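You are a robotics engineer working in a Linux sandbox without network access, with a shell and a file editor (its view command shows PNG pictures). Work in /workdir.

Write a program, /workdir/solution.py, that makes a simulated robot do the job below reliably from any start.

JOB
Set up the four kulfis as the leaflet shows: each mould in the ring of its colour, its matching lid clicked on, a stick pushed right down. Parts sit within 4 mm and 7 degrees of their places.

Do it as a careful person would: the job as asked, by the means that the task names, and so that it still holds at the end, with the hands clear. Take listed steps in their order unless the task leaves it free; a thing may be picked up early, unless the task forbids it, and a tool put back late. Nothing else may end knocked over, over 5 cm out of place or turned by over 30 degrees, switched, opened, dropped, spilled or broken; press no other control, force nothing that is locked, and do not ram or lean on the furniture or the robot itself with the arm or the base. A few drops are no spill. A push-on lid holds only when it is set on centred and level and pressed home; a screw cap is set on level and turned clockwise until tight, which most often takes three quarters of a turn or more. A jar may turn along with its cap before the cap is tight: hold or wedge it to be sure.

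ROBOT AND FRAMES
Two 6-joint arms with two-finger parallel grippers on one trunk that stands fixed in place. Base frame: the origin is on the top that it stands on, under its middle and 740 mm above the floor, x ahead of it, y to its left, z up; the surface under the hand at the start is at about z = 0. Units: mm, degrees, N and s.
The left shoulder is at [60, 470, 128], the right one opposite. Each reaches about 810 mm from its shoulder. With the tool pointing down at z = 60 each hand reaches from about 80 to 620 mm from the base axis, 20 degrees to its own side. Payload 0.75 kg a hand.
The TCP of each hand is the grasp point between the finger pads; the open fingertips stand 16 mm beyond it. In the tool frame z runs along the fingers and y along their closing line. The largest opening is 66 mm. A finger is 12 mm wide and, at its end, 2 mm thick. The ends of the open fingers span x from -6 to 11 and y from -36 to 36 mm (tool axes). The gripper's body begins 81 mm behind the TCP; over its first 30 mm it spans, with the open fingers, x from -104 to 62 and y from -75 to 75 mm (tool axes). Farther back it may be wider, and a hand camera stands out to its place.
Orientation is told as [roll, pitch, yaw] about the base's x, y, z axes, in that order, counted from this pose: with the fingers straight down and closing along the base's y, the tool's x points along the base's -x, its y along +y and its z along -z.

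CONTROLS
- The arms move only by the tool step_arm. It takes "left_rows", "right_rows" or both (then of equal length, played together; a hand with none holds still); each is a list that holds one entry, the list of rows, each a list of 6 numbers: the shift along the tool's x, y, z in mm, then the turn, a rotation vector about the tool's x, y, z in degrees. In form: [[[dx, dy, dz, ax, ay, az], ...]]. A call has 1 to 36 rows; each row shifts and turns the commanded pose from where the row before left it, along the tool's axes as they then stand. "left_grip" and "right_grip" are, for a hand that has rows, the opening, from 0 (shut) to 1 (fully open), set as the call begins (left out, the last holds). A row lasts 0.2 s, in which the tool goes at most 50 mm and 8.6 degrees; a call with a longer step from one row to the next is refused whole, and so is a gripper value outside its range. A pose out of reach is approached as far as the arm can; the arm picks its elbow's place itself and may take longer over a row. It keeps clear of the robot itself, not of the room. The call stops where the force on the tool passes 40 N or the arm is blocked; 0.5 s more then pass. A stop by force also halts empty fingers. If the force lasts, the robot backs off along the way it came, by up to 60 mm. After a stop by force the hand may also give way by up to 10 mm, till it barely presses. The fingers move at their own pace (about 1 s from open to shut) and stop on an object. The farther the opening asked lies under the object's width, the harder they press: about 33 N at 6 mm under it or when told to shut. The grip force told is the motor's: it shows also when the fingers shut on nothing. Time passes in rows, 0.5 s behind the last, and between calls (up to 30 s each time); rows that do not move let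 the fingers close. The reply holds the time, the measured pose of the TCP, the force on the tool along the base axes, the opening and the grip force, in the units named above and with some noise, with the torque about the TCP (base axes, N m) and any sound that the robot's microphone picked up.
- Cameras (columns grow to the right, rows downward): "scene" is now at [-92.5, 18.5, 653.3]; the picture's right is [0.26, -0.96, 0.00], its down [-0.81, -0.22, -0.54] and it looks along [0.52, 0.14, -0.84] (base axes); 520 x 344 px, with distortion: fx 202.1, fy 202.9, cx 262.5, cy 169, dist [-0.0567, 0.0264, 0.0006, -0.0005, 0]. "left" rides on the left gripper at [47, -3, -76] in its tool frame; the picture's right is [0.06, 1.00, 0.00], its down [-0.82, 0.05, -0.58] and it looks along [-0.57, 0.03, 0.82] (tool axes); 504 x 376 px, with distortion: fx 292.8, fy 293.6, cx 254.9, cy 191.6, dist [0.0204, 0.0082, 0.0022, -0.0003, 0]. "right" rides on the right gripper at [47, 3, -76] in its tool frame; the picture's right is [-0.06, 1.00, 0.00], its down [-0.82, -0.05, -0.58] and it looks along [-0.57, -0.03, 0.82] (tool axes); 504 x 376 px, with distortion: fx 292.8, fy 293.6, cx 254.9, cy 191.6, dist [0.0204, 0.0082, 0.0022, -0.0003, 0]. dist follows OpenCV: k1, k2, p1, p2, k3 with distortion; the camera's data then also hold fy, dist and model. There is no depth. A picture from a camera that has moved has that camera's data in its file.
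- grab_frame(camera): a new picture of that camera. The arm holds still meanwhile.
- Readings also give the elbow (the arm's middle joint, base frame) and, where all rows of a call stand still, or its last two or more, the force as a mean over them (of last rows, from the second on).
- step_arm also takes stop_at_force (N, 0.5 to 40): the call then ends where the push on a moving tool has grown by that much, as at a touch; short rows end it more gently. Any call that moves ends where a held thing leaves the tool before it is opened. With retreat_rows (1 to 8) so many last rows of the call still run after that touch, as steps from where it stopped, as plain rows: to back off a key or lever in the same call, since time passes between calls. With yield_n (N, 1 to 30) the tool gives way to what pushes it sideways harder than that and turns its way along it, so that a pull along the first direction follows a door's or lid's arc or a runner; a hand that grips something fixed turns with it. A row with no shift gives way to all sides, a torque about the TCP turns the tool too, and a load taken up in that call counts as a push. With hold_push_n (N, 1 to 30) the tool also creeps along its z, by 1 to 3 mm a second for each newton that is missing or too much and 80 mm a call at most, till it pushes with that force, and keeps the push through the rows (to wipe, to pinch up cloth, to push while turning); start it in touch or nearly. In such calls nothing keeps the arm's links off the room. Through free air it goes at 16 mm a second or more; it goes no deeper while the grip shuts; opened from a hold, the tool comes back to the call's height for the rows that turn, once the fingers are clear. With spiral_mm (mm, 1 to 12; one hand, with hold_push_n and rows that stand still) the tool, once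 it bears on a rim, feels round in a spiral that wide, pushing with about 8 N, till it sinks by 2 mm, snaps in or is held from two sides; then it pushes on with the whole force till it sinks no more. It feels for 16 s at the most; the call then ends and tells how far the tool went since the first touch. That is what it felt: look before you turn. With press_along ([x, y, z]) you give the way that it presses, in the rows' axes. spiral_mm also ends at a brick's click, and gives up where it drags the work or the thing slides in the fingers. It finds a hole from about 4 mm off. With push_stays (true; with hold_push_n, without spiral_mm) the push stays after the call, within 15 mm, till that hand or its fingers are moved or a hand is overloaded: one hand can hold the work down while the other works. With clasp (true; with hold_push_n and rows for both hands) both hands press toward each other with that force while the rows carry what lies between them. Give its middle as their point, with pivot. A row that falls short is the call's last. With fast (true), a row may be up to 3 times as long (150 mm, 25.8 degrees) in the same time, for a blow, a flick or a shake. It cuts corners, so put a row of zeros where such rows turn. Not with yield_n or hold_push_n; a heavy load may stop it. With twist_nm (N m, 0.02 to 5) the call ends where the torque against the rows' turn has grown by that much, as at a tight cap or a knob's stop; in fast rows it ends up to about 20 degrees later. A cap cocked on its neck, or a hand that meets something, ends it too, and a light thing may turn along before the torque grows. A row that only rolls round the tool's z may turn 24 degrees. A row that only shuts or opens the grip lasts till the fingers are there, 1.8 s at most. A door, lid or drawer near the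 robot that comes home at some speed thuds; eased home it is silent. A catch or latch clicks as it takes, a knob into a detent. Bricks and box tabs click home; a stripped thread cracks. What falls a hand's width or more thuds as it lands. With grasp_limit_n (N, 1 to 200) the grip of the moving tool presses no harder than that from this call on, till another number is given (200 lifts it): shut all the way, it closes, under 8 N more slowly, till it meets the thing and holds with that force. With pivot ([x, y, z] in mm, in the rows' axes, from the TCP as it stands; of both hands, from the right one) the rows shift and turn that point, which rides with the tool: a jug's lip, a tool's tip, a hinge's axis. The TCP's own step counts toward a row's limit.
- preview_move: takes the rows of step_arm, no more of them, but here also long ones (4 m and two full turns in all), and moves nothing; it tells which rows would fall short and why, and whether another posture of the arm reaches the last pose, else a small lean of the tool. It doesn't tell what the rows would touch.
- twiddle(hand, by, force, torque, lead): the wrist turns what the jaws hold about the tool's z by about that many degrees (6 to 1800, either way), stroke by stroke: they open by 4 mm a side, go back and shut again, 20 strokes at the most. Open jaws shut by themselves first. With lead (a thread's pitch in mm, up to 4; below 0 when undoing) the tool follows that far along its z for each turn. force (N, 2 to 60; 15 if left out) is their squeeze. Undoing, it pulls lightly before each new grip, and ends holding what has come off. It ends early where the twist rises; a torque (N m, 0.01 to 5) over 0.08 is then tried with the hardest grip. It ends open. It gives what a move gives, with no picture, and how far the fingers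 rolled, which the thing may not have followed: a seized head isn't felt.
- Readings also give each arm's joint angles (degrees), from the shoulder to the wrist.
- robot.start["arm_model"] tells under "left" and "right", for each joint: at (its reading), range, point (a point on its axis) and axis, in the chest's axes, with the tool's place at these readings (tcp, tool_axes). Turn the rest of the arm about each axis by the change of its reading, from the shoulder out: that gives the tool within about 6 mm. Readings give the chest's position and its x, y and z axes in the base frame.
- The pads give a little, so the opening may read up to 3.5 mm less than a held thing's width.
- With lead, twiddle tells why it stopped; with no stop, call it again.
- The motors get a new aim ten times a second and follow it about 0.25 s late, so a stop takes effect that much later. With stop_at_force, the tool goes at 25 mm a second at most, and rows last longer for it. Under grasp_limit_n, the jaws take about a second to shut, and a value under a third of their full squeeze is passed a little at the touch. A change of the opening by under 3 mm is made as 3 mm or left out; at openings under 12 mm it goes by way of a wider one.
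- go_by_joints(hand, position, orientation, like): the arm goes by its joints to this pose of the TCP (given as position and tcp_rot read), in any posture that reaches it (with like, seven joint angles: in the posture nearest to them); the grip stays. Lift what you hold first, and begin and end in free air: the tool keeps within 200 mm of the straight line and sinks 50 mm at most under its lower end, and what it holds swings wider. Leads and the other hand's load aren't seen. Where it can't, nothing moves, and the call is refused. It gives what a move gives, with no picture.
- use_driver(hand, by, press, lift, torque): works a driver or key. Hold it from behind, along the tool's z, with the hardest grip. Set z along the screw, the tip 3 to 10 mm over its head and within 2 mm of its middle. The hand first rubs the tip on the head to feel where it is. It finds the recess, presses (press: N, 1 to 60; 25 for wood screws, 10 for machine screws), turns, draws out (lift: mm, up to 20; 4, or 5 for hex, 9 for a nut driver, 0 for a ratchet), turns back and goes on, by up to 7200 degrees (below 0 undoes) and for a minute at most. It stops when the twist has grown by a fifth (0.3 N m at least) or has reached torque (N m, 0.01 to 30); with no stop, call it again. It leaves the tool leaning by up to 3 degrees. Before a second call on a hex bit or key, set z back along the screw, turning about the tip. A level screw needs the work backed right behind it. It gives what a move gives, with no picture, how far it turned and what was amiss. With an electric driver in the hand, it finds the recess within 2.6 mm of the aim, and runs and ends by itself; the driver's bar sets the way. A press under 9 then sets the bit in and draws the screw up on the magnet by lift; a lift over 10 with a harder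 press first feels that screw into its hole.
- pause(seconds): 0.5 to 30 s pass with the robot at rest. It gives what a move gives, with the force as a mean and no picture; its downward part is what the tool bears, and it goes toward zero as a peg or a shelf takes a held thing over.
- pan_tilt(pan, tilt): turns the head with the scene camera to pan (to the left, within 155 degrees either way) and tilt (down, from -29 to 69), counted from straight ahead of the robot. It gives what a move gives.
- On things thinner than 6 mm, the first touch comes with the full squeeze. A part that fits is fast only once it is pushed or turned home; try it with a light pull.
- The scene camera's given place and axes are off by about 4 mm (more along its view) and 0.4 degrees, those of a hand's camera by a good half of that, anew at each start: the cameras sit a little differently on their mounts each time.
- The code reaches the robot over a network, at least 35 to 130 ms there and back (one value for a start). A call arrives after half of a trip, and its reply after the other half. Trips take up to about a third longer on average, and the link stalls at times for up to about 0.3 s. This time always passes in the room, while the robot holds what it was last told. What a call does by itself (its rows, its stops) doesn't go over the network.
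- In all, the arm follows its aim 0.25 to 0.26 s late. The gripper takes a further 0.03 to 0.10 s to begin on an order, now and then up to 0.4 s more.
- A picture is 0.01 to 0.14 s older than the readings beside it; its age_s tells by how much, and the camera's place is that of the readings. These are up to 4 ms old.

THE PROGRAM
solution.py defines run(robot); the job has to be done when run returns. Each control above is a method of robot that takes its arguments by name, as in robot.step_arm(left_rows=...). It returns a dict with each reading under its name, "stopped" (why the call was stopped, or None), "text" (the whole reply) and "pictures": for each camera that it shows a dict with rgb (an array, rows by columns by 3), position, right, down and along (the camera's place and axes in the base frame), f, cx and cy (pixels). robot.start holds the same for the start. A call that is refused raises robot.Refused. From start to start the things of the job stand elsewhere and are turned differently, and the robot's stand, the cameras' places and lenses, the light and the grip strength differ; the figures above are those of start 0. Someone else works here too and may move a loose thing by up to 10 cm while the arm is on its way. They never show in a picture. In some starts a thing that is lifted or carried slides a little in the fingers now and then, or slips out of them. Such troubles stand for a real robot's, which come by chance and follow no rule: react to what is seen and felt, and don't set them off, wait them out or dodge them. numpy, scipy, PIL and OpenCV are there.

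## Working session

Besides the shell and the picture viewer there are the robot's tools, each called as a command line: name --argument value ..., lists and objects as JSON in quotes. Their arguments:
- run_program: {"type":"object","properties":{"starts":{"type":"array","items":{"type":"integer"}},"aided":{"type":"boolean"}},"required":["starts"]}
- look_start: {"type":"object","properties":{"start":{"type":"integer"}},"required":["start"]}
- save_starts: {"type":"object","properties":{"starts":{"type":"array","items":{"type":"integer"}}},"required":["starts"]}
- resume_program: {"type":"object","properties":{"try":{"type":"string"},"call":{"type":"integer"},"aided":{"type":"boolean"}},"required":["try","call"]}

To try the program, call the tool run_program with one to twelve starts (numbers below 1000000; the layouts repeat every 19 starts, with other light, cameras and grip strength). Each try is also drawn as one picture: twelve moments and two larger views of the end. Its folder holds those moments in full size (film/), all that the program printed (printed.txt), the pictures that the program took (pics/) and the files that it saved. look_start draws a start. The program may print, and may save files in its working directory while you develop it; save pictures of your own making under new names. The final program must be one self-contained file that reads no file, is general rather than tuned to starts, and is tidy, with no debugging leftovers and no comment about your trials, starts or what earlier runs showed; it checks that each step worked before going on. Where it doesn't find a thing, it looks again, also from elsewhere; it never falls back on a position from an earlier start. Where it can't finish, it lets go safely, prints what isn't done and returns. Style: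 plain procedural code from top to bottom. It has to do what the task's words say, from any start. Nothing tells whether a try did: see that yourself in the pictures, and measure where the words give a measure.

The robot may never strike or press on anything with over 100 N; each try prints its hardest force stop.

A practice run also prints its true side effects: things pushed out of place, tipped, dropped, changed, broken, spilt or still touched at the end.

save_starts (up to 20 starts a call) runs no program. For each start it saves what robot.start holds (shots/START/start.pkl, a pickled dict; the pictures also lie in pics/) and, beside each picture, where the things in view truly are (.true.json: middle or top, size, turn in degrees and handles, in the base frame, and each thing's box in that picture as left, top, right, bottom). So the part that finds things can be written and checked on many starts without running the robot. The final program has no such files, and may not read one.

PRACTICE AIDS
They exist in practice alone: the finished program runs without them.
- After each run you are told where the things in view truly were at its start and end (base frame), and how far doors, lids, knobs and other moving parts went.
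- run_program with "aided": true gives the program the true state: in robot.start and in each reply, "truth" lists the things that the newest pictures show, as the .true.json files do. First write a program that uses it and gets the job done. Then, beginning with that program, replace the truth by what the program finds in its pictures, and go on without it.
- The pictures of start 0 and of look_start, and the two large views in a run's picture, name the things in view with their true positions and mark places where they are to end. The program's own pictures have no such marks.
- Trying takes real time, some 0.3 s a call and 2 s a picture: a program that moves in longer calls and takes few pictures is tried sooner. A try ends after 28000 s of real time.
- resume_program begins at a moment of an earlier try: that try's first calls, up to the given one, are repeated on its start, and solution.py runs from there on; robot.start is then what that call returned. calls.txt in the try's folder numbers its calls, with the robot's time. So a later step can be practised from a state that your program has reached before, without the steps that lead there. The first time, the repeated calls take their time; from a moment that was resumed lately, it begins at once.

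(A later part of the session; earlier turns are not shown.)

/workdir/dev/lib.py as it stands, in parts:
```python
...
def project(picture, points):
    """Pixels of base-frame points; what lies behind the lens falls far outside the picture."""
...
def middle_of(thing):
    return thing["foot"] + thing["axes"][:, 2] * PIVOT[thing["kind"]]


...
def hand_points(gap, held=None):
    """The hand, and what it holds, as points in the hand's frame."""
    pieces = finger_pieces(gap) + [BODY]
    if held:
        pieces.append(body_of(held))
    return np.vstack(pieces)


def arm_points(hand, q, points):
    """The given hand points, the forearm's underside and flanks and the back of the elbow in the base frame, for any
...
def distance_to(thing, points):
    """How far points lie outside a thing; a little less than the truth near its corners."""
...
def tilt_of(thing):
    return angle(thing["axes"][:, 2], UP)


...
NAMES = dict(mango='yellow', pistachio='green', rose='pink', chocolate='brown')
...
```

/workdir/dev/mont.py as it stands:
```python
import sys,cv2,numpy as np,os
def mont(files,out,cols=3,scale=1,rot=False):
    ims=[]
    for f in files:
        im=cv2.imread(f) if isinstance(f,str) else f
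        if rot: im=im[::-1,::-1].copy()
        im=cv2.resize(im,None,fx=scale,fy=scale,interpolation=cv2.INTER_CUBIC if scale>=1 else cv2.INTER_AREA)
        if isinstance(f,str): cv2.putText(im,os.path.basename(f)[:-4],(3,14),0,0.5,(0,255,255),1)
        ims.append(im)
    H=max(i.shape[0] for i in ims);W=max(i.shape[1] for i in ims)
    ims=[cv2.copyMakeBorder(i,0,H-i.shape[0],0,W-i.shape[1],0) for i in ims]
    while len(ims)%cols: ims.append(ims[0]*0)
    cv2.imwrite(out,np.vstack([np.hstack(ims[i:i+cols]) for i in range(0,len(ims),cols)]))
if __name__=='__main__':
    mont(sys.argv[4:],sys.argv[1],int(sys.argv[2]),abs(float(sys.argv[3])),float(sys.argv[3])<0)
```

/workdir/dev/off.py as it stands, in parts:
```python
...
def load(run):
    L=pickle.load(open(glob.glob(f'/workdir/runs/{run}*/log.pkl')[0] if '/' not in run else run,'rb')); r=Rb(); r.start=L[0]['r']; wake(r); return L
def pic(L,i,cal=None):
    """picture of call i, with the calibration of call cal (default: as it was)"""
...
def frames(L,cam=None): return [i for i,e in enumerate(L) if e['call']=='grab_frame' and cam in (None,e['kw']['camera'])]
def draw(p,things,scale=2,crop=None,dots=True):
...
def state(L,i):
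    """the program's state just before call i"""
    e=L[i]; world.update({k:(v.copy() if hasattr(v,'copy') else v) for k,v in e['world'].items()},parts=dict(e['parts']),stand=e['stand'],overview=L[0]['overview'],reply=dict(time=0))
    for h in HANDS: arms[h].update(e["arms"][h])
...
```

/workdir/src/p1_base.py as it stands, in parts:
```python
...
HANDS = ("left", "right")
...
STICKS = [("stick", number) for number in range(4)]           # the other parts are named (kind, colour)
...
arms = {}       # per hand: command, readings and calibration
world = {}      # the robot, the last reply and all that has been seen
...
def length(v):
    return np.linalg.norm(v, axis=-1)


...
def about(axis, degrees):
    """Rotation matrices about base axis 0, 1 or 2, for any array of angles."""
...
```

```bash
cd /workdir; sed -n '278,300p' runs/027_start27/log.txt | cut -c1-200;  ./py - <<'E'
from off import *
L=load('runs/027_start27/log.pkl')
for i in range(555,582):
    e=L[i]; r=e['r']
    s=[(t['name'][:9],t['centre'],t['tilt']) for t in r.get('truth',[]) if t['name'] in('pink mould lid','rose mould') or t['name'].endswith('stick') and t['tilt']>20]
    print(i,e['call'],r.get('left_position'),r.get('left_force'),r.get('left_finger_gap'),s)
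state(L,566)
for i in range(560,580):
    state(L,i+1); q=arms['left']['q']
    pts=hand_points(arms['left']['gap'])
    cloud=arm_points('left',q,pts)
    d=distance_to(world['parts'][('lid','pink')],cloud); 
    d2=distance_to(world['parts'][('mould','pink')],cloud)
    print(i,d.min().round(1),pts[min(d.argmin(),len(pts)-1)],d2.min().round(1))
E
```

```text
#531 t900 ===== ('stick', 2) yellow
#540 t913 MISTAKEN [452.39  31.96  86.68]
#557 t938 MISTAKEN [425.58 187.13  85.78]
#561 t946 FOUND ('stick', 2) [430.24 108.48  51.99] tilt 90 0.96 53 true [([451.0, 132.0, 34.0], 124)]
#568 t961   heights [(array([384.62,  58.31,  52.5 ]), array([438.84, 159.7 ,  50.09]), np.float64(0.33), 148), (array([372.95,  93.66,  84.22]), array([456.31, 140.46,  20.3 ]), np.float64(0.66), 219
#568 t961 route ('stick', 2) [456.31 140.46  20.3 ] tilt 56 12.8 left 120  table (array([250.66,  19.34,   3.  ]), 90)
#571 t970   pick look 50.0 [ 1.31  2.33 -0.  ] tilt 123.8 0.68 75
#573 t972   pick look 18.0 [-0.78 -0.41 -0.  ] tilt 123.8 0.67 75
#576 t976   gripped 4.6 [-0.86  0.   -0.74]
#580 t986    touch 3.0 [-0.1   1.72 -2.8 ] F [-2.1  4.   2.5]
#581 t987    touch 6.0 [-0.32  1.09 -3.75] F [-1.3  4.1  3.1]
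#582 t988    touch 9.0 [ 0.57  0.14 -6.26] F [-1.2  2.9  3.1]
#583 t989    touch 12.0 [ 0.87 -1.02 -8.38] F [-0.3  1.   6.3]
#592 t1004   heights [(array([228.37,  40.9 ,   0.48]), array([145.82, 120.95,  -0.04]), np.float64(0.66), 244), (array([228.39,  40.88,   0.48]), array([145.77, 120.87,  -0.12]), np.float64(0.64), 24
#592 t1004 route ('stick', 2) [145.82 120.95  -0.04] tilt 90 3.6 left -60  seat None
#595 t1010   pick look 50.0 [-0.28 -0.96  0.  ] tilt 89.7 0.97 40
#597 t1012   pick look 18.0 [0.11 0.56 0.01] tilt 89.7 0.95 41
#600 t1015    touch 3.0 [ 0.09  0.44 -2.74] F [-1.5  3.5  1. ]
#601 t1016    touch 6.0 [ 0.81 -1.33 -3.93] F [-0.3  0.9  1.3]
#602 t1017    touch 9.0 [-0.32  1.37 -9.8 ] F [-2.3  2.4  1. ]
#603 t1018    touch 12.0 [  0.05   0.4  -11.93] F [-2.   3.5  1.4]
#604 t1018    touch 15.0 [  0.54  -1.17 -12.99] F [-1.6  2.1  0.7]
#605 t1019    touch 18.0 [  0.83  -1.41 -14.47] F [-0.2  0.5  5. ]
555 grab_frame None None None [('rose moul', [371.0, 141.0, 47.0], 0), ('pink moul', [371.0, 141.0, 90.0], 0)]
556 step_arm [297.5, 445.8, 335.3] [-1.7, 0.3, -1.3] 66.0 [('bamboo st', [451.0, 132.0, 34.0], 124), ('rose moul', [371.0, 141.0, 47.0], 0), ('pink moul', [371.0, 141.0, 90.0], 0)]
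557 grab_frame None None None [('bamboo st', [451.0, 132.0, 34.0], 124), ('rose moul', [371.0, 141.0, 47.0], 0), ('pink moul', [371.0, 141.0, 90.0], 0)]
558 step_arm [297.7, 445.8, 335.5] [-1.0, -0.3, -1.1] 66.0 [('bamboo st', [451.0, 132.0, 34.0], 124), ('rose moul', [371.0, 141.0, 47.0], 0), ('pink moul', [371.0, 141.0, 90.0], 0)]
559 grab_frame None None None [('bamboo st', [451.0, 132.0, 34.0], 124), ('rose moul', [371.0, 141.0, 47.0], 0), ('pink moul', [371.0, 141.0, 90.0], 0)]
560 step_arm [297.9, 445.9, 335.7] [-0.4, 0.1, -1.0] 66.0 [('bamboo st', [451.0, 132.0, 34.0], 124), ('rose moul', [371.0, 141.0, 47.0], 0), ('pink moul', [371.0, 141.0, 90.0], 0)]
561 grab_frame None None None [('bamboo st', [451.0, 132.0, 34.0], 124), ('rose moul', [371.0, 141.0, 47.0], 0), ('pink moul', [371.0, 141.0, 90.0], 0)]
562 step_arm [297.8, 446.0, 335.9] [-0.7, -0.5, -0.5] 66.0 [('bamboo st', [451.0, 132.0, 34.0], 124), ('rose moul', [371.0, 141.0, 47.0], 0), ('pink moul', [371.0, 141.0, 90.0], 0)]
563 step_arm [396.8, 167.3, 149.9] [-0.3, 0.1, 1.3] 66.0 [('bamboo st', [451.0, 132.0, 34.0], 124), ('rose moul', [371.0, 141.0, 47.0], 0), ('pink moul', [371.0, 141.0, 90.0], 0)]
564 grab_frame None None None [('bamboo st', [451.0, 132.0, 34.0], 124), ('rose moul', [371.0, 141.0, 47.0], 0), ('pink moul', [371.0, 141.0, 90.0], 0)]
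565 step_arm [433.4, 103.1, 163.5] [-4.6, 4.8, -1.9] 66.0 [('bamboo st', [451.0, 132.0, 34.0], 124), ('rose moul', [371.0, 141.0, 47.0], 0), ('pink moul', [371.0, 141.0, 90.0], 0)]
566 grab_frame None None None [('bamboo st', [451.0, 132.0, 34.0], 124), ('rose moul', [371.0, 141.0, 47.0], 0), ('pink moul', [371.0, 141.0, 90.0], 0)]
567 step_arm [361.7, 91.7, 148.7] [2.3, -4.0, 0.9] 66.0 [('bamboo st', [451.0, 132.0, 34.0], 124), ('rose moul', [371.0, 141.0, 47.0], 0), ('pink moul', [371.0, 141.0, 90.0], 0)]
568 grab_frame None None None [('bamboo st', [451.0, 132.0, 34.0], 124), ('rose moul', [371.0, 141.0, 47.0], 0), ('pink moul', [371.0, 141.0, 90.0], 0)]
569 step_arm [360.9, 91.7, 148.5] [2.4, -3.6, -0.4] 15.4 [('bamboo st', [451.0, 132.0, 34.0], 124), ('rose moul', [371.0, 141.0, 47.0], 0), ('pink moul', [371.0, 141.0, 90.0], 0)]
570 step_arm [453.2, 124.2, 91.4] [0.0, 0.4, 0.9] 15.4 [('bamboo st', [451.0, 132.0, 34.0], 124), ('rose moul', [371.0, 141.0, 47.0], 0), ('pink moul', [371.0, 141.0, 90.0], 0)]
571 grab_frame None None None [('bamboo st', [451.0, 132.0, 34.0], 124), ('rose moul', [371.0, 141.0, 47.0], 0), ('pink moul', [371.0, 141.0, 90.0], 0)]
572 step_arm [451.8, 125.4, 61.3] [0.2, -0.7, 1.5] 15.4 [('bamboo st', [451.0, 132.0, 34.0], 124), ('rose moul', [371.0, 141.0, 47.0], 0), ('pink moul', [371.0, 141.0, 90.0], 0)]
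573 grab_frame None None None [('bamboo st', [451.0, 132.0, 34.0], 124), ('rose moul', [371.0, 141.0, 47.0], 0), ('pink moul', [371.0, 141.0, 90.0], 0)]
574 step_arm [451.8, 125.4, 42.1] [1.7, -0.1, 1.0] 15.4 [('bamboo st', [451.0, 132.0, 34.0], 124), ('rose moul', [371.0, 141.0, 47.0], 0), ('pink moul', [371.0, 141.0, 90.0], 0)]
575 step_arm [451.7, 125.4, 41.4] [2.0, -0.7, 6.0] 4.6 [('bamboo st', [451.0, 132.0, 34.0], 124), ('rose moul', [371.0, 141.0, 47.0], 0), ('pink moul', [371.0, 141.0, 90.0], 0)]
576 step_arm [451.7, 125.4, 41.4] [1.6, 0.1, 4.8] 4.6 [('bamboo st', [451.0, 132.0, 34.0], 124), ('rose moul', [371.0, 141.0, 47.0], 0), ('pink moul', [371.0, 141.0, 90.0], 0)]
577 step_arm [450.1, 125.8, 80.2] [-0.1, -0.7, -1.4] 4.6 [('bamboo st', [450.0, 132.0, 72.0], 124), ('rose moul', [371.0, 141.0, 47.0], 0), ('pink moul', [371.0, 141.0, 90.0], 0)]
578 step_arm [192.6, 71.3, 49.3] [-0.4, 0.0, 1.0] 4.6 [('bamboo st', [199.0, 83.0, 47.0], 80), ('rose moul', [372.0, 141.0, 49.0], 24), ('pink moul', [354.0, 143.0, 88.0], 24)]
579 step_arm [192.5, 71.9, 16.2] [0.8, -0.4, 1.3] 4.6 [('bamboo st', [198.0, 84.0, 14.0], 80), ('rose moul', [372.0, 141.0, 49.0], 24), ('pink moul', [354.0, 143.0, 88.0], 24)]
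580 step_arm [192.6, 72.6, 13.8] [-2.1, 4.0, 2.5] 4.6 [('bamboo st', [198.0, 84.0, 12.0], 80), ('rose moul', [372.0, 141.0, 49.0], 24), ('pink moul', [354.0, 143.0, 88.0], 24)]
581 step_arm [192.4, 72.0, 12.9] [-1.3, 4.1, 3.1] 4.6 [('bamboo st', [198.0, 84.0, 11.0], 81), ('rose moul', [372.0, 141.0, 49.0], 24), ('pink moul', [354.0, 143.0, 88.0], 24)]
560 247.9 [ -8.5 -41.  -15. ] 251.9
561 247.9 [ -8.5 -41.  -15. ] 251.9
562 248.1 [ -8.5 -41.  -15. ] 252.1
563 25.3 [  6. -35.   0.] 38.8
564 25.3 [  6. -35.   0.] 38.8
565 52.1 [ -6. -33.   0.] 65.6
566 52.1 [ -6. -33.   0.] 65.6
567 36.2 [  6. -33.   0.] 40.2
568 36.2 [  6. -33.   0.] 40.2
569 31.6 [ 6.  -7.7  0. ] 42.0
570 34.9 [-13.5 -27.7 -45. ] 38.9
571 34.9 [-13.5 -27.7 -45. ] 38.9
572 26.3 [-20.   -40.37 -72.33] 30.3
573 26.3 [-20.   -40.37 -72.33] 30.3
574 24.4 [-22.   -45.03 -84.67] 28.4
575 24.7 [-22.   -39.63 -84.67] 28.7
576 24.7 [-22.   -39.63 -84.67] 28.7
577 32.2 [-16.  -28.3 -60. ] 36.3
578 59.0 [ -32.     78.   -122.33] 63.0
579 58.8 [ -32.     78.   -122.33] 62.8
```

```bash
cd /workdir; grep -n "nudge\|dragged\|route ('stick'\|FOUND ('stick'\|heights" runs/027_start26/log.txt | sed -n '5,40p' | cut -c1-230; echo; sed -n '/#624 /,$p' runs/027_start31/log.txt | head -24 | cut -c1-260
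```

```text
57:#161 t315 nudge ('mould', 'pink') ('left', array([443.58,  14.82,  44.4 ]), array([-0.  , -0.26, -0.97]), array([-0.5 ,  0.87,  0.  ]))
64:#171 t335   dragged [-29.53  30.68  -3.12] F [ 3.2 -4.6 -0.6]
66:#176 t352 nudge ('mould', 'pink') ('right', array([444.57,  14.94,  44.35]), array([ 0.13,  0.22, -0.97]), array([-0.5 ,  0.87,  0.  ]))
71:#184 t370   dragged [-22.69  40.38  -6.31] F [-4.1 -7.3 -0.8]
130:#299 t572 nudge ('mould', 'pink') ('right', array([440.28,  17.09,  45.28]), array([ 0.13,  0.22, -0.97]), array([-0.5 ,  0.87,  0.  ]))
135:#307 t588   dragged [-22.46  40.02  -8.03] F [-3.9 -6.2 -0.4]
138:#311 t604 nudge ('mould', 'pink') ('left', array([436.32,  19.31,  45.29]), array([ 0.26,  0.  , -0.97]), array([-0.5 ,  0.87,  0.  ]))
146:#322 t628   dragged [-29.9   25.4   -8.11] F [ 2.7 -4.9  1.6]
296:#584 t1112 route ('stick', 3) [ 446.92 -140.91    4.91] tilt 0 0.2 right -20  seat None
313:#612 t1171 FOUND ('stick', 3) [ 414.63 -130.86    5.97] tilt 90 0.96 76 true [([410.0, -135.0, 12.0], 90)]
314:#619 t1186   heights [(array([ 399.61, -191.1 ,   13.15]), array([422.71, -78.44,  12.53]), np.float64(0.64), 234), (array([ 399.57, -191.08,   12.94]), array([422.66, -78.42,  12.75]), np.float64(0.61), 233)]
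315:#619 t1186 route ('stick', 3) [422.71 -78.44  12.53] tilt 90 15.6 right -100  table (array([ 112.5, -140. ,    3. ]), 90)
325:#646 t1232   heights [(array([ 111.73, -141.64,    1.72]), array([ 226.73, -141.88,    2.2 ]), np.float64(0.61), 241), (array([ 112.05, -141.37,    0.99]), array([ 227.04, -142.08,    2.64]), np.float64(0.62), 240)]
326:#646 t1232 route ('stick', 3) [ 112.05 -141.37    0.99] tilt 89 3.4 right -60  seat None
354:#689 t1303 route ('stick', 2) [ 439.87 -179.11    3.16] tilt 1 0.2 right -10  seat None
363:#709 t1334 FOUND ('stick', 2) [ 425.37 -196.38    5.99] tilt 90 0.85 55 true [([411.0, -38.0, 77.0], 180), ([420.0, -190.0, 12.0], 90)]
364:#715 t1344   heights [(array([ 423.65, -256.12,   12.19]), array([ 418.86, -141.23,   12.93]), np.float64(0.47), 237), (array([ 423.3 , -248.2 ,   12.27]), array([ 418.57, -133.3 ,   12.92]), np.float64(0.54), 246)]
365:#715 t1344 route ('stick', 2) [ 423.3  -248.2    12.27] tilt 90 inf left 170  seat None
366:#716 t1349 nudge ('stick', 2) None
368:#718 t1358 route ('stick', 0) [ 446.94 -222.16    6.35] tilt 1 0.0 right -10  seat None
377:#782 t1458 FOUND ('stick', 0) [ 412.79 -209.92    5.98] tilt 90 0.95 84 true [([411.0, -38.0, 77.0], 180), ([420.0, -190.0, 12.0], 90), ([410.0, -206.0, 12.0], 90)]
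378:#788 t1469   heights [(array([ 416.39, -264.13,   15.31]), array([ 405.45, -149.66,   14.73]), np.float64(0.61), 247), (array([ 416.38, -264.1 ,   15.32]), array([ 405.45, -149.62,   14.73]), np.float64(0.6), 247)]
379:#788 t1469 route ('stick', 0) [ 405.45 -149.66   14.73] tilt 90 inf left 170  seat None
380:#789 t1474 nudge ('stick', 0) ('right', array([ 416.02, -211.41,   18.13]), array([ 0.13,  0.22, -0.97]), array([-0.5 , -0.87,  0.  ]))
381:#793 t1491   dragged [-17.18 -34.09  20.05] F [ 3.8  1.7 -0.3]
383:#815 t1529 FOUND ('stick', 0) [ 421.26 -194.19    5.97] tilt 90 0.99 79 true [([411.0, -38.0, 77.0], 180), ([420.0, -190.0, 12.0], 90), ([410.0, -206.0, 12.0], 90)]
384:#821 t1543   heights [(array([ 420.87, -266.74,    7.77]), array([ 419.44, -152.18,   -2.13]), np.float64(0.4), 205), (array([ 416.49, -264.35,   14.76]), array([ 405.68, -149.87,   13.34]), np.float64(0.56), 238)]
385:#821 t1543 route ('stick', 0) [ 405.68 -149.87   13.34] tilt 89 20.8 right -90  seat None
411:#863 t1619 route ('stick', 1) [ 446.97 -259.89    7.42] tilt 5 0.0 right -10  seat None
420:#881 t1648 FOUND ('stick', 1) [ 402.76 -137.7     6.  ] tilt 90 0.83 84 true [([411.0, -38.0, 77.0], 180), ([423.0, -189.0, 12.0], 90), ([274.0, 7.0, 77.0], 180), ([397.0, -140.0, 12.0], 90)]
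421:#887 t1659   heights [(array([ 423.91, -291.37,   12.78]), array([ 425.01, -176.38,   12.03]), np.float64(0.22), 204), (array([ 366.3 , -257.28,   77.65]), array([ 426.16, -185.54,   10.61]), np.float64(0.15), 205)]
422:#887 t1659 route ('stick', 1) [ 425.01 -176.38   12.03] tilt 90 inf left 170  seat None
423:#888 t1665 nudge ('stick', 1) None
425:#896 t1684 FOUND ('stick', 1) [ 402.28 -137.72    6.  ] tilt 90 0.81 77 true [([411.0, -38.0, 77.0], 180), ([423.0, -189.0, 12.0], 90), ([274.0, 7.0, 77.0], 180), ([397.0, -140.0, 12.0], 90)]
426:#902 t1693   heights [(array([ 418.95, -193.45,   13.71]), array([377.12, -86.34,  11.99]), np.float64(0.66), 241), (array([ 418.98, -193.47,   13.81]), array([377.14, -86.36,  12.1 ]), np.float64(0.65), 241)]
427:#902 t1693 route ('stick', 1) [377.12 -86.34  11.99] tilt 89 13.4 right -110  table (array([ 112.5, -140. ,    3. ]), 90)

#624 t1045   anchor ('lid', 'pink') [-2.2   1.88 -0.41] 0.7348066298342542 127 sight [ 0.32 -0.74 -0.6 ] 209
#624 t1045   inspect ('stick', 1) [-0.61 -0.6   0.07] tilt 0.5 0.82 28
#624 t1045 ===== ('stick', 0) brown
#628 t1053 route ('stick', 0) [ 425.58 -267.23    8.09] tilt 0 0.4 right -30  seat None
#631 t1058   pick look 50.0 [ 1.62  0.66 -0.67] tilt 0.2 0.92 60
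#633 t1060   pick look 18.0 [0.83 0.55 2.52] tilt 0.1 0.92 62
#636 t1063   gripped 4.6 [ 1.31  0.   -0.73]
#638 t1067 DROP ('stick', 0) row 4 of 12 [ 447.3  -199.74  134.62] tilt 1
   !! #639 step_arm None {'heard': 'thud'}
#641 t1072 NOT IN 60.0
#641 t1072 LOST ('stick', 0) 0.0
#641 t1072 ===== ('stick', 0) brown
#651 t1086 FOUND ('stick', 0) [ 466.76 -137.64    6.02] tilt 90 0.87 71 true [([353.0, 66.0, 77.0], 180), ([444.0, -97.0, 21.0], 109)]
#669 t1115 FOUND ('stick', 0) [ 466.79 -137.6     6.03] tilt 90 0.93 70 true [([353.0, 66.0, 77.0], 180), ([444.0, -97.0, 21.0], 109)]
#687 t1144 FOUND ('stick', 0) [ 467.25 -138.95    6.02] tilt 90 0.86 72 true [([353.0, 66.0, 77.0], 180), ([444.0, -97.0, 21.0], 109)]
#705 t1173 FOUND ('stick', 0) [ 467.01 -137.47    6.03] tilt 90 0.93 70 true [([353.0, 66.0, 77.0], 180), ([444.0, -97.0, 21.0], 109)]
#723 t1201 FOUND ('stick', 0) [ 466.02 -136.61    6.03] tilt 90 0.93 69 true [([353.0, 66.0, 77.0], 180), ([444.0, -97.0, 21.0], 109)]
#741 t1230 FOUND ('stick', 0) [ 467.06 -138.33    6.03] tilt 90 0.92 72 true [([353.0, 66.0, 77.0], 180), ([444.0, -97.0, 21.0], 109)]
#741 t1230 ===== ('stick', 0) brown
#759 t1259 FOUND ('stick', 0) [ 467.1  -137.27    6.03] tilt 90 0.94 67 true [([353.0, 66.0, 77.0], 180), ([444.0, -97.0, 21.0], 109)]
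#777 t1288 FOUND ('stick', 0) [ 465.58 -133.7    14.86] tilt 90 0.76 84 true [([353.0, 66.0, 77.0], 180), ([444.0, -97.0, 21.0], 109)]
#795 t1318 FOUND ('stick', 0) [ 466.88 -138.3     6.03] tilt 90 0.85 72 true [([353.0, 66.0, 77.0], 180), ([444.0, -97.0, 21.0], 109)]
#813 t1347 FOUND ('stick', 0) [ 467.22 -138.73    6.02] tilt 90 0.90 72 true [([353.0, 66.0, 77.0], 180), ([444.0, -97.0, 21.0], 109)]
#831 t1376 FOUND ('stick', 0) [ 466.53 -136.77    6.03] tilt 90 0.91 69 true [([353.0, 66.0, 77.0], 180), ([444.0, -97.0, 21.0], 109)]
```

```bash
cd /workdir; ./py - <<'E'
from off import *
L=load('runs/027_start31/log.pkl')
ims=[]
for i in frames(L):
    if 642<=i<=669:
        state(L,i); p=pic(L,i)
        t=[t for k,t in p['truth'].items() if k[0]=='stick' and 100<t['t']['tilt']<120]
        b=L[i+1]['parts'].get(('stick',0))
        print(i,p['camera'],p['eye'].round(),b and (middle_of(b).round(),round(tilt_of(b))))
        axes=about(2,-13)@about(1,109); tt=dict(kind='stick',tint='wood',axes=axes,foot=np.array([444,-97,21])-axes[:,2]*57.5)
        ims.append(draw(p,[tt],1.3,110,dots=False))
mont(ims,'v/a.png',5,1)
E
```

```text
644 right [ 294. -235.  286.] None
646 right [ 265. -258.  286.] None
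649 left [272. 230. 284.] (array([ 464., -125.,    6.]), 90)
651 left [378. -12. 145.] (array([ 464., -125.,    6.]), 90)
654 right [ 350. -212.  149.] (array([ 464., -125.,    6.]), 90)
656 right [ 486. -261.  151.] None
658 right [ 440. -327.  290.] None
660 right [ 410. -321.  290.] None
662 right [ 286. -422.  286.] None
664 right [ 284. -483.  284.] None
667 left [272. 233. 287.] (array([ 464., -125.,    6.]), 90)
669 left [378. -14. 145.] (array([ 464., -125.,    6.]), 90)
```

View /workdir/v/a.png

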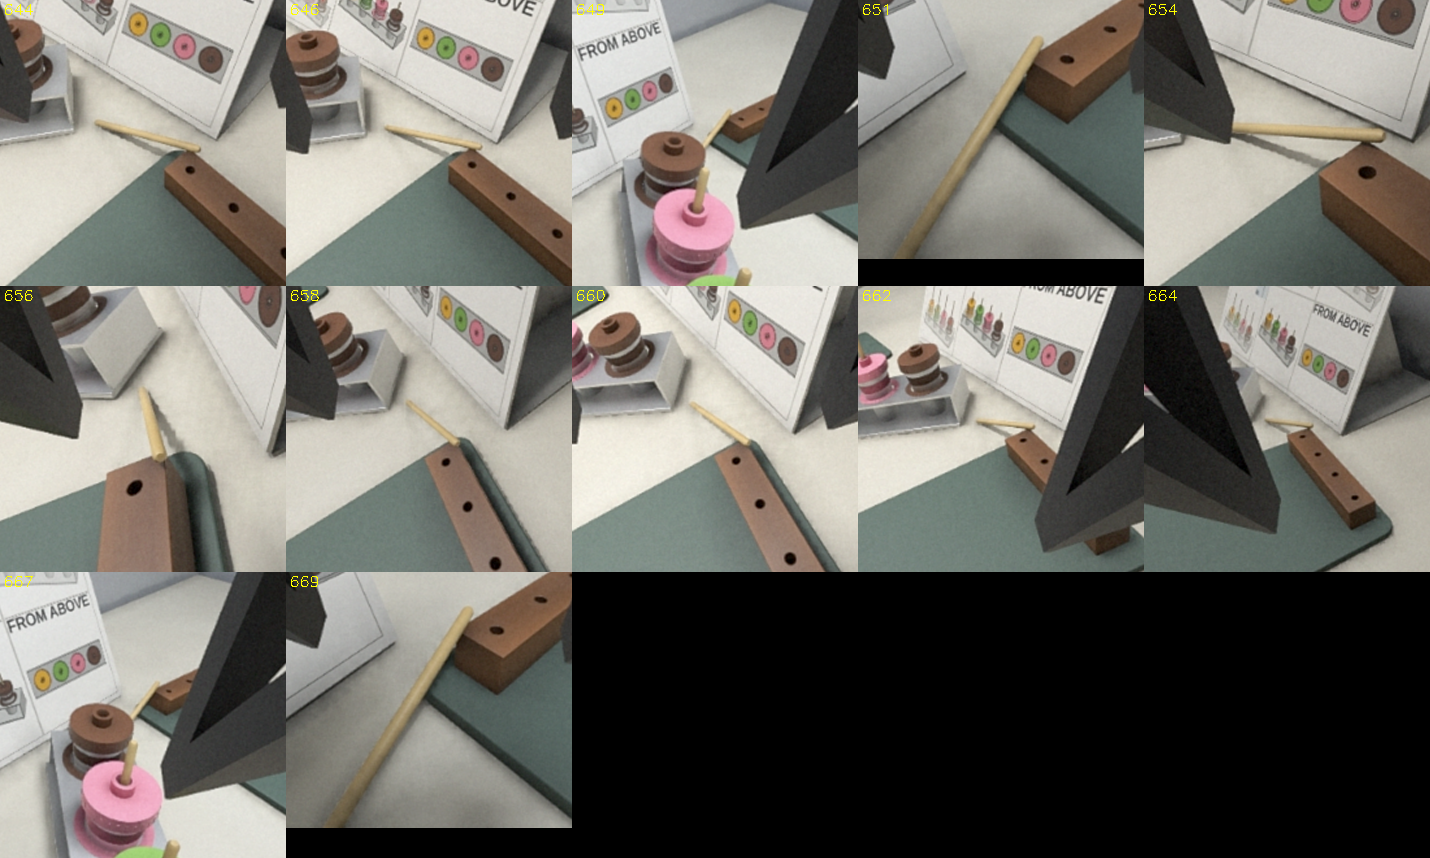

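```bash
cd /workdir; ./py - <<'E'
from off import *
L=load('runs/027_start31/log.pkl')
ims=[]
mid=np.array([427.5,-211.25,0]); ax=about(2,-97)
for i in (656,660,664,669):
    state(L,i); p=pic(L,i)
    im=cv2.resize(np.clip((p['rgb']/255)**0.7*255,0,255).astype(np.uint8)[...,::-1],None,fx=3,fy=3,interpolation=cv2.INTER_CUBIC)
    c=np.array([[a*78,b*14,z] for z in (9,33) for a,b in((1,1),(1,-1),(-1,-1),(-1,1))])@ax.T+mid
    u=((project(p,c)+.5)*3).astype(int)
    for a,b in [(4,5),(5,6),(6,7),(7,4),(0,4),(1,5),(2,6),(3,7)]: cv2.line(im,tuple(u[a]),tuple(u[b]),(0,255,0),1)
    m=u.mean(0).astype(int); im=cv2.copyMakeBorder(im,300,300,300,300,0)[m[1]+60:m[1]+540,m[0]+100:m[0]+500]
    ims.append(im[::-1,::-1].copy())
mont(ims,'v/a.png',4,1)
print([s['foot'] for s in world['sockets']])
E
grep -h "sticks" runs/027*/log.txt | sed 's/.*sticks//' | python3 -c "
import sys,numpy as np
for l in sys.stdin:
    s=np.array(eval(l)); s=s[np.argsort(s[:,1])]; print(s.round().tolist())"
```

```text
[array([ 426.27, -265.84,    0.  ]), array([ 435.45, -226.24,    0.  ]), array([ 436.66, -187.01,    0.  ]), array([ 440.37, -147.95,    0.  ])]
[[484.0, -169.0], [487.0, -125.0], [482.0, -88.0], [482.0, -49.0]]
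[[446.0, -262.0], [446.0, -222.0], [444.0, -182.0], [445.0, -141.0]]
[[439.0, -265.0], [440.0, -225.0], [443.0, -183.0], [443.0, -142.0]]
[[491.0, -313.0], [490.0, -274.0], [489.0, -235.0], [487.0, -195.0]]
[[441.0, -265.0], [451.0, -217.0], [441.0, -186.0], [441.0, -146.0]]
[[430.0, -164.0], [431.0, -124.0], [431.0, -83.0], [429.0, -44.0]]
[[426.0, -266.0], [435.0, -226.0], [437.0, -187.0], [440.0, -148.0]]
[[485.0, -251.0], [486.0, -211.0], [484.0, -174.0], [487.0, -130.0]]
[[435.0, -163.0], [435.0, -122.0], [433.0, -83.0], [434.0, -41.0]]
[[435.0, -269.0], [435.0, -230.0], [439.0, -187.0], [440.0, -147.0]]
[[486.0, -319.0], [489.0, -278.0], [485.0, -240.0], [486.0, -201.0]]
[[480.0, -222.0], [482.0, -182.0], [485.0, -140.0], [483.0, -102.0]]
```

View /workdir/v/a.png

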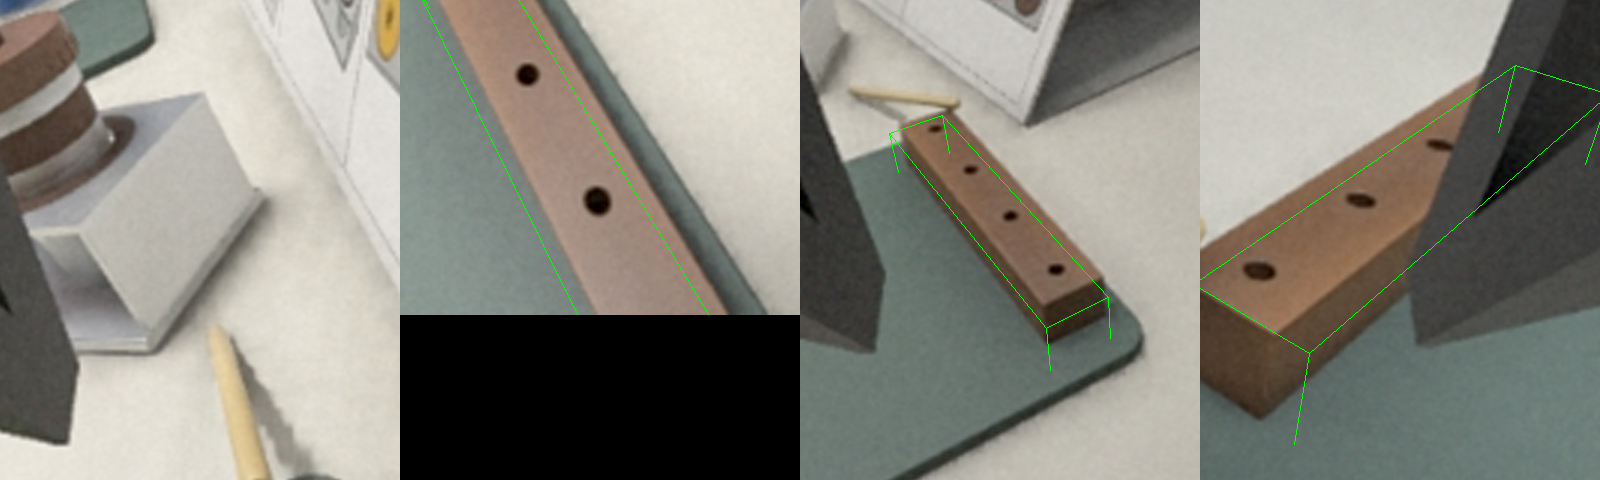

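```bash
cd /workdir; cat > dev/moves.py <<'E'
"""things that jumped without being held: dev/moves.py RUN"""
from off import *
for f in sorted(glob.glob(f'runs/{sys.argv[1]}_start*/log.pkl')):
    L=pickle.load(open(f,'rb')); last={}; touched=set()
    for i,e in enumerate(L):
        if i:
            for h in HANDS:
                held=e['arms'][h]['held']
                if held: touched.add(held['name'])
        tr=e['r'].get('truth',[])
        for t in tr:
            n=t['name']; w=n.split()
            if w[-1]=='stick' or 'centre' not in t: continue
            key=(w[-1],NAMES.get(w[0],w[0]))
            c=np.array(t['centre'])
            if n in last and key not in touched and length(c-last[n][0])>6:
                print(f.split('/')[1],'call',last[n][2],'->',i,n,last[n][0],last[n][1],'->',c,t.get('tilt'))
            last[n]=(c,t.get('tilt'),i)
E
./py dev/moves.py 027; ./py dev/moves.py 015;  ./py dev/moves.py 013
```

```text
027_start21 call 127 -> 128 pistachio mould [348. 316.  49.] 0 -> [409. 329.  29.] 84
027_start21 call 128 -> 129 pistachio mould [409. 329.  29.] 84 -> [406. 335.  29.] 84
027_start26 call 52 -> 53 mango mould [288. 412.  49.] 0 -> [356. 361.  29.] 84
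027_start27 call 242 -> 243 mango mould [315. 537.  49.] 0 -> [305. 466.  30.] 82
027_start27 call 244 -> 245 mango mould [305. 470.  33.] 78 -> [305. 480.  29.] 84
027_start32 call 148 -> 149 kulfi leaflet [618. 149. 133.] 0 -> [624. 148. 133.] 0
027_start32 call 168 -> 169 pistachio mould [457. 348.  49.] 0 -> [449. 348.  49.] 0
027_start32 call 183 -> 184 pistachio mould [449. 348.  49.] 0 -> [440. 352.  51.] 14
027_start32 call 184 -> 185 pistachio mould [440. 352.  51.] 14 -> [448. 346.  49.] 0
027_start35 call 53 -> 54 pistachio mould [427. 385.  49.] 0 -> [374. 410.  29.] 84
027_start35 call 124 -> 125 pistachio mould [374. 409.  29.] 84 -> [371. 335.  29.] 84
027_start37 call 243 -> 244 pink mould lid [ 363. -185.   20.] 0 -> [ 327. -216.   20.] 0
015_start0 call 174 -> 175 kulfi leaflet [636. 186. 133.] 0 -> [643. 183. 133.] 0
015_start17 call 222 -> 223 chocolate mould [388. 600.  19.] 84 -> [369. 604.  20.] 84
015_start17 call 223 -> 224 chocolate mould [369. 604.  20.] 84 -> [342. 604.  20.] 84
015_start9 call 95 -> 96 rose mould [345. 268.  49.] 0 -> [332. 281.  49.] 0
013_start16 call 52 -> 53 pistachio mould [427. 385.  49.] 0 -> [375. 410.  29.] 84
013_start8 call 57 -> 58 kulfi leaflet [583. 151. 133.] 0 -> [590. 152. 133.] 0
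```

```bash
cd /workdir; ./py - <<'E'
from off import *
for f in sorted(glob.glob('runs/027_start*/log.pkl')):
    L=pickle.load(open(f,'rb'))
    tr=np.array([t['centre'] for t in L[0]['r']['truth'] if t['name'].endswith('stick')])
    for i,e in enumerate(L[1:],1):
        if any(e['arms'][h]['held'] and e['arms'][h]['held']['kind']=='stick' for h in HANDS): break
    else: continue
    s=np.array([L[i-1]['parts'][n]['foot'] for n in STICKS]); s=s[np.argsort(-s[:,1])]
    print(f[5:16],(s-tr)[:,0].round(),(s-tr)[:,1].round())
E
grep -n "socket" src/*.py | cut -c1-170; grep -n "STAND_HALF" src/*.py | cut -c1-170
```

```text
027_start20 [-5. -6. -7. -7.] [-3. -4. -3. -1.]
027_start21 [4. 8. 5. 5.] [4. 8. 3. 3.]
027_start23 [ 6.  3. 10.  1.] [ 2. -2.  8. -1.]
027_start24 [5. 5. 5. 6.] [ 3.  3.  1. -3.]
027_start26 [ 4.  3. 14.  4.] [1. 0. 5. 0.]
027_start27 [ -9. -10. -11. -11.] [-2. -0.  1.  2.]
027_start31 [9. 7. 7. 6.] [5. 5. 5. 5.]
027_start32 [-2. -0.  2.  0.] [ 1. -1. -3. -2.]
027_start34 [-1. -1. -5. -0.] [-0.  1. -2.  1.]
027_start35 [3. 5. 5. 2.] [-6. -0. -2.  0.]
027_start37 [0. 3. 2. 1.] [-5. -3. -5. -2.]
027_start38 [1. 2. 3. 2.] [-2. -8.  1. -6.]
src/p1_base.py:48:    "stick": [(0.0, 115.0, 3.0, 3.0)], "socket": [(0.0, RAIL_TOP, 19.0, 19.0)],
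src/p2_motion.py:128:    world.update(robot=robot, white={}, stand=None, calibration=np.zeros(27), parts={}, sockets=[], seated={},
src/p4_plan.py:78:    return fixed + known + world["sockets"] + ([world["stand"]] if world["stand"] and "stand" not in without else [])
src/p4_plan.py:124:    for height in (0,) * int(short) + (105,) * bool(world["sockets"]) + (140, 180, 230, 290) + (0,) * (room < 10):
src/p6_find.py:41:    points, floor = hand_points(FULL_GAP)[::3], BOARD_TOP if world["sockets"] else 115.0
src/p9_run.py:40:            world["sockets"] = [dict(kind="socket", foot=part["foot"] * [1, 1, 0], axes=np.eye(3))
src/p9_run.py:42:            say('leaflet', world['leaflet'], 'sticks', np.array([s['foot'][:2] for s in world['sockets']]).tolist())
src/p1_base.py:38:STAND_HALF, STAND_TOP, BOARD_TOP = np.array([150.0, 40.0]), 49.0, 9.0
src/p4_plan.py:68:        return np.maximum((np.abs(p[..., :2]) - STAND_HALF).max(-1), z - STAND_TOP)
```

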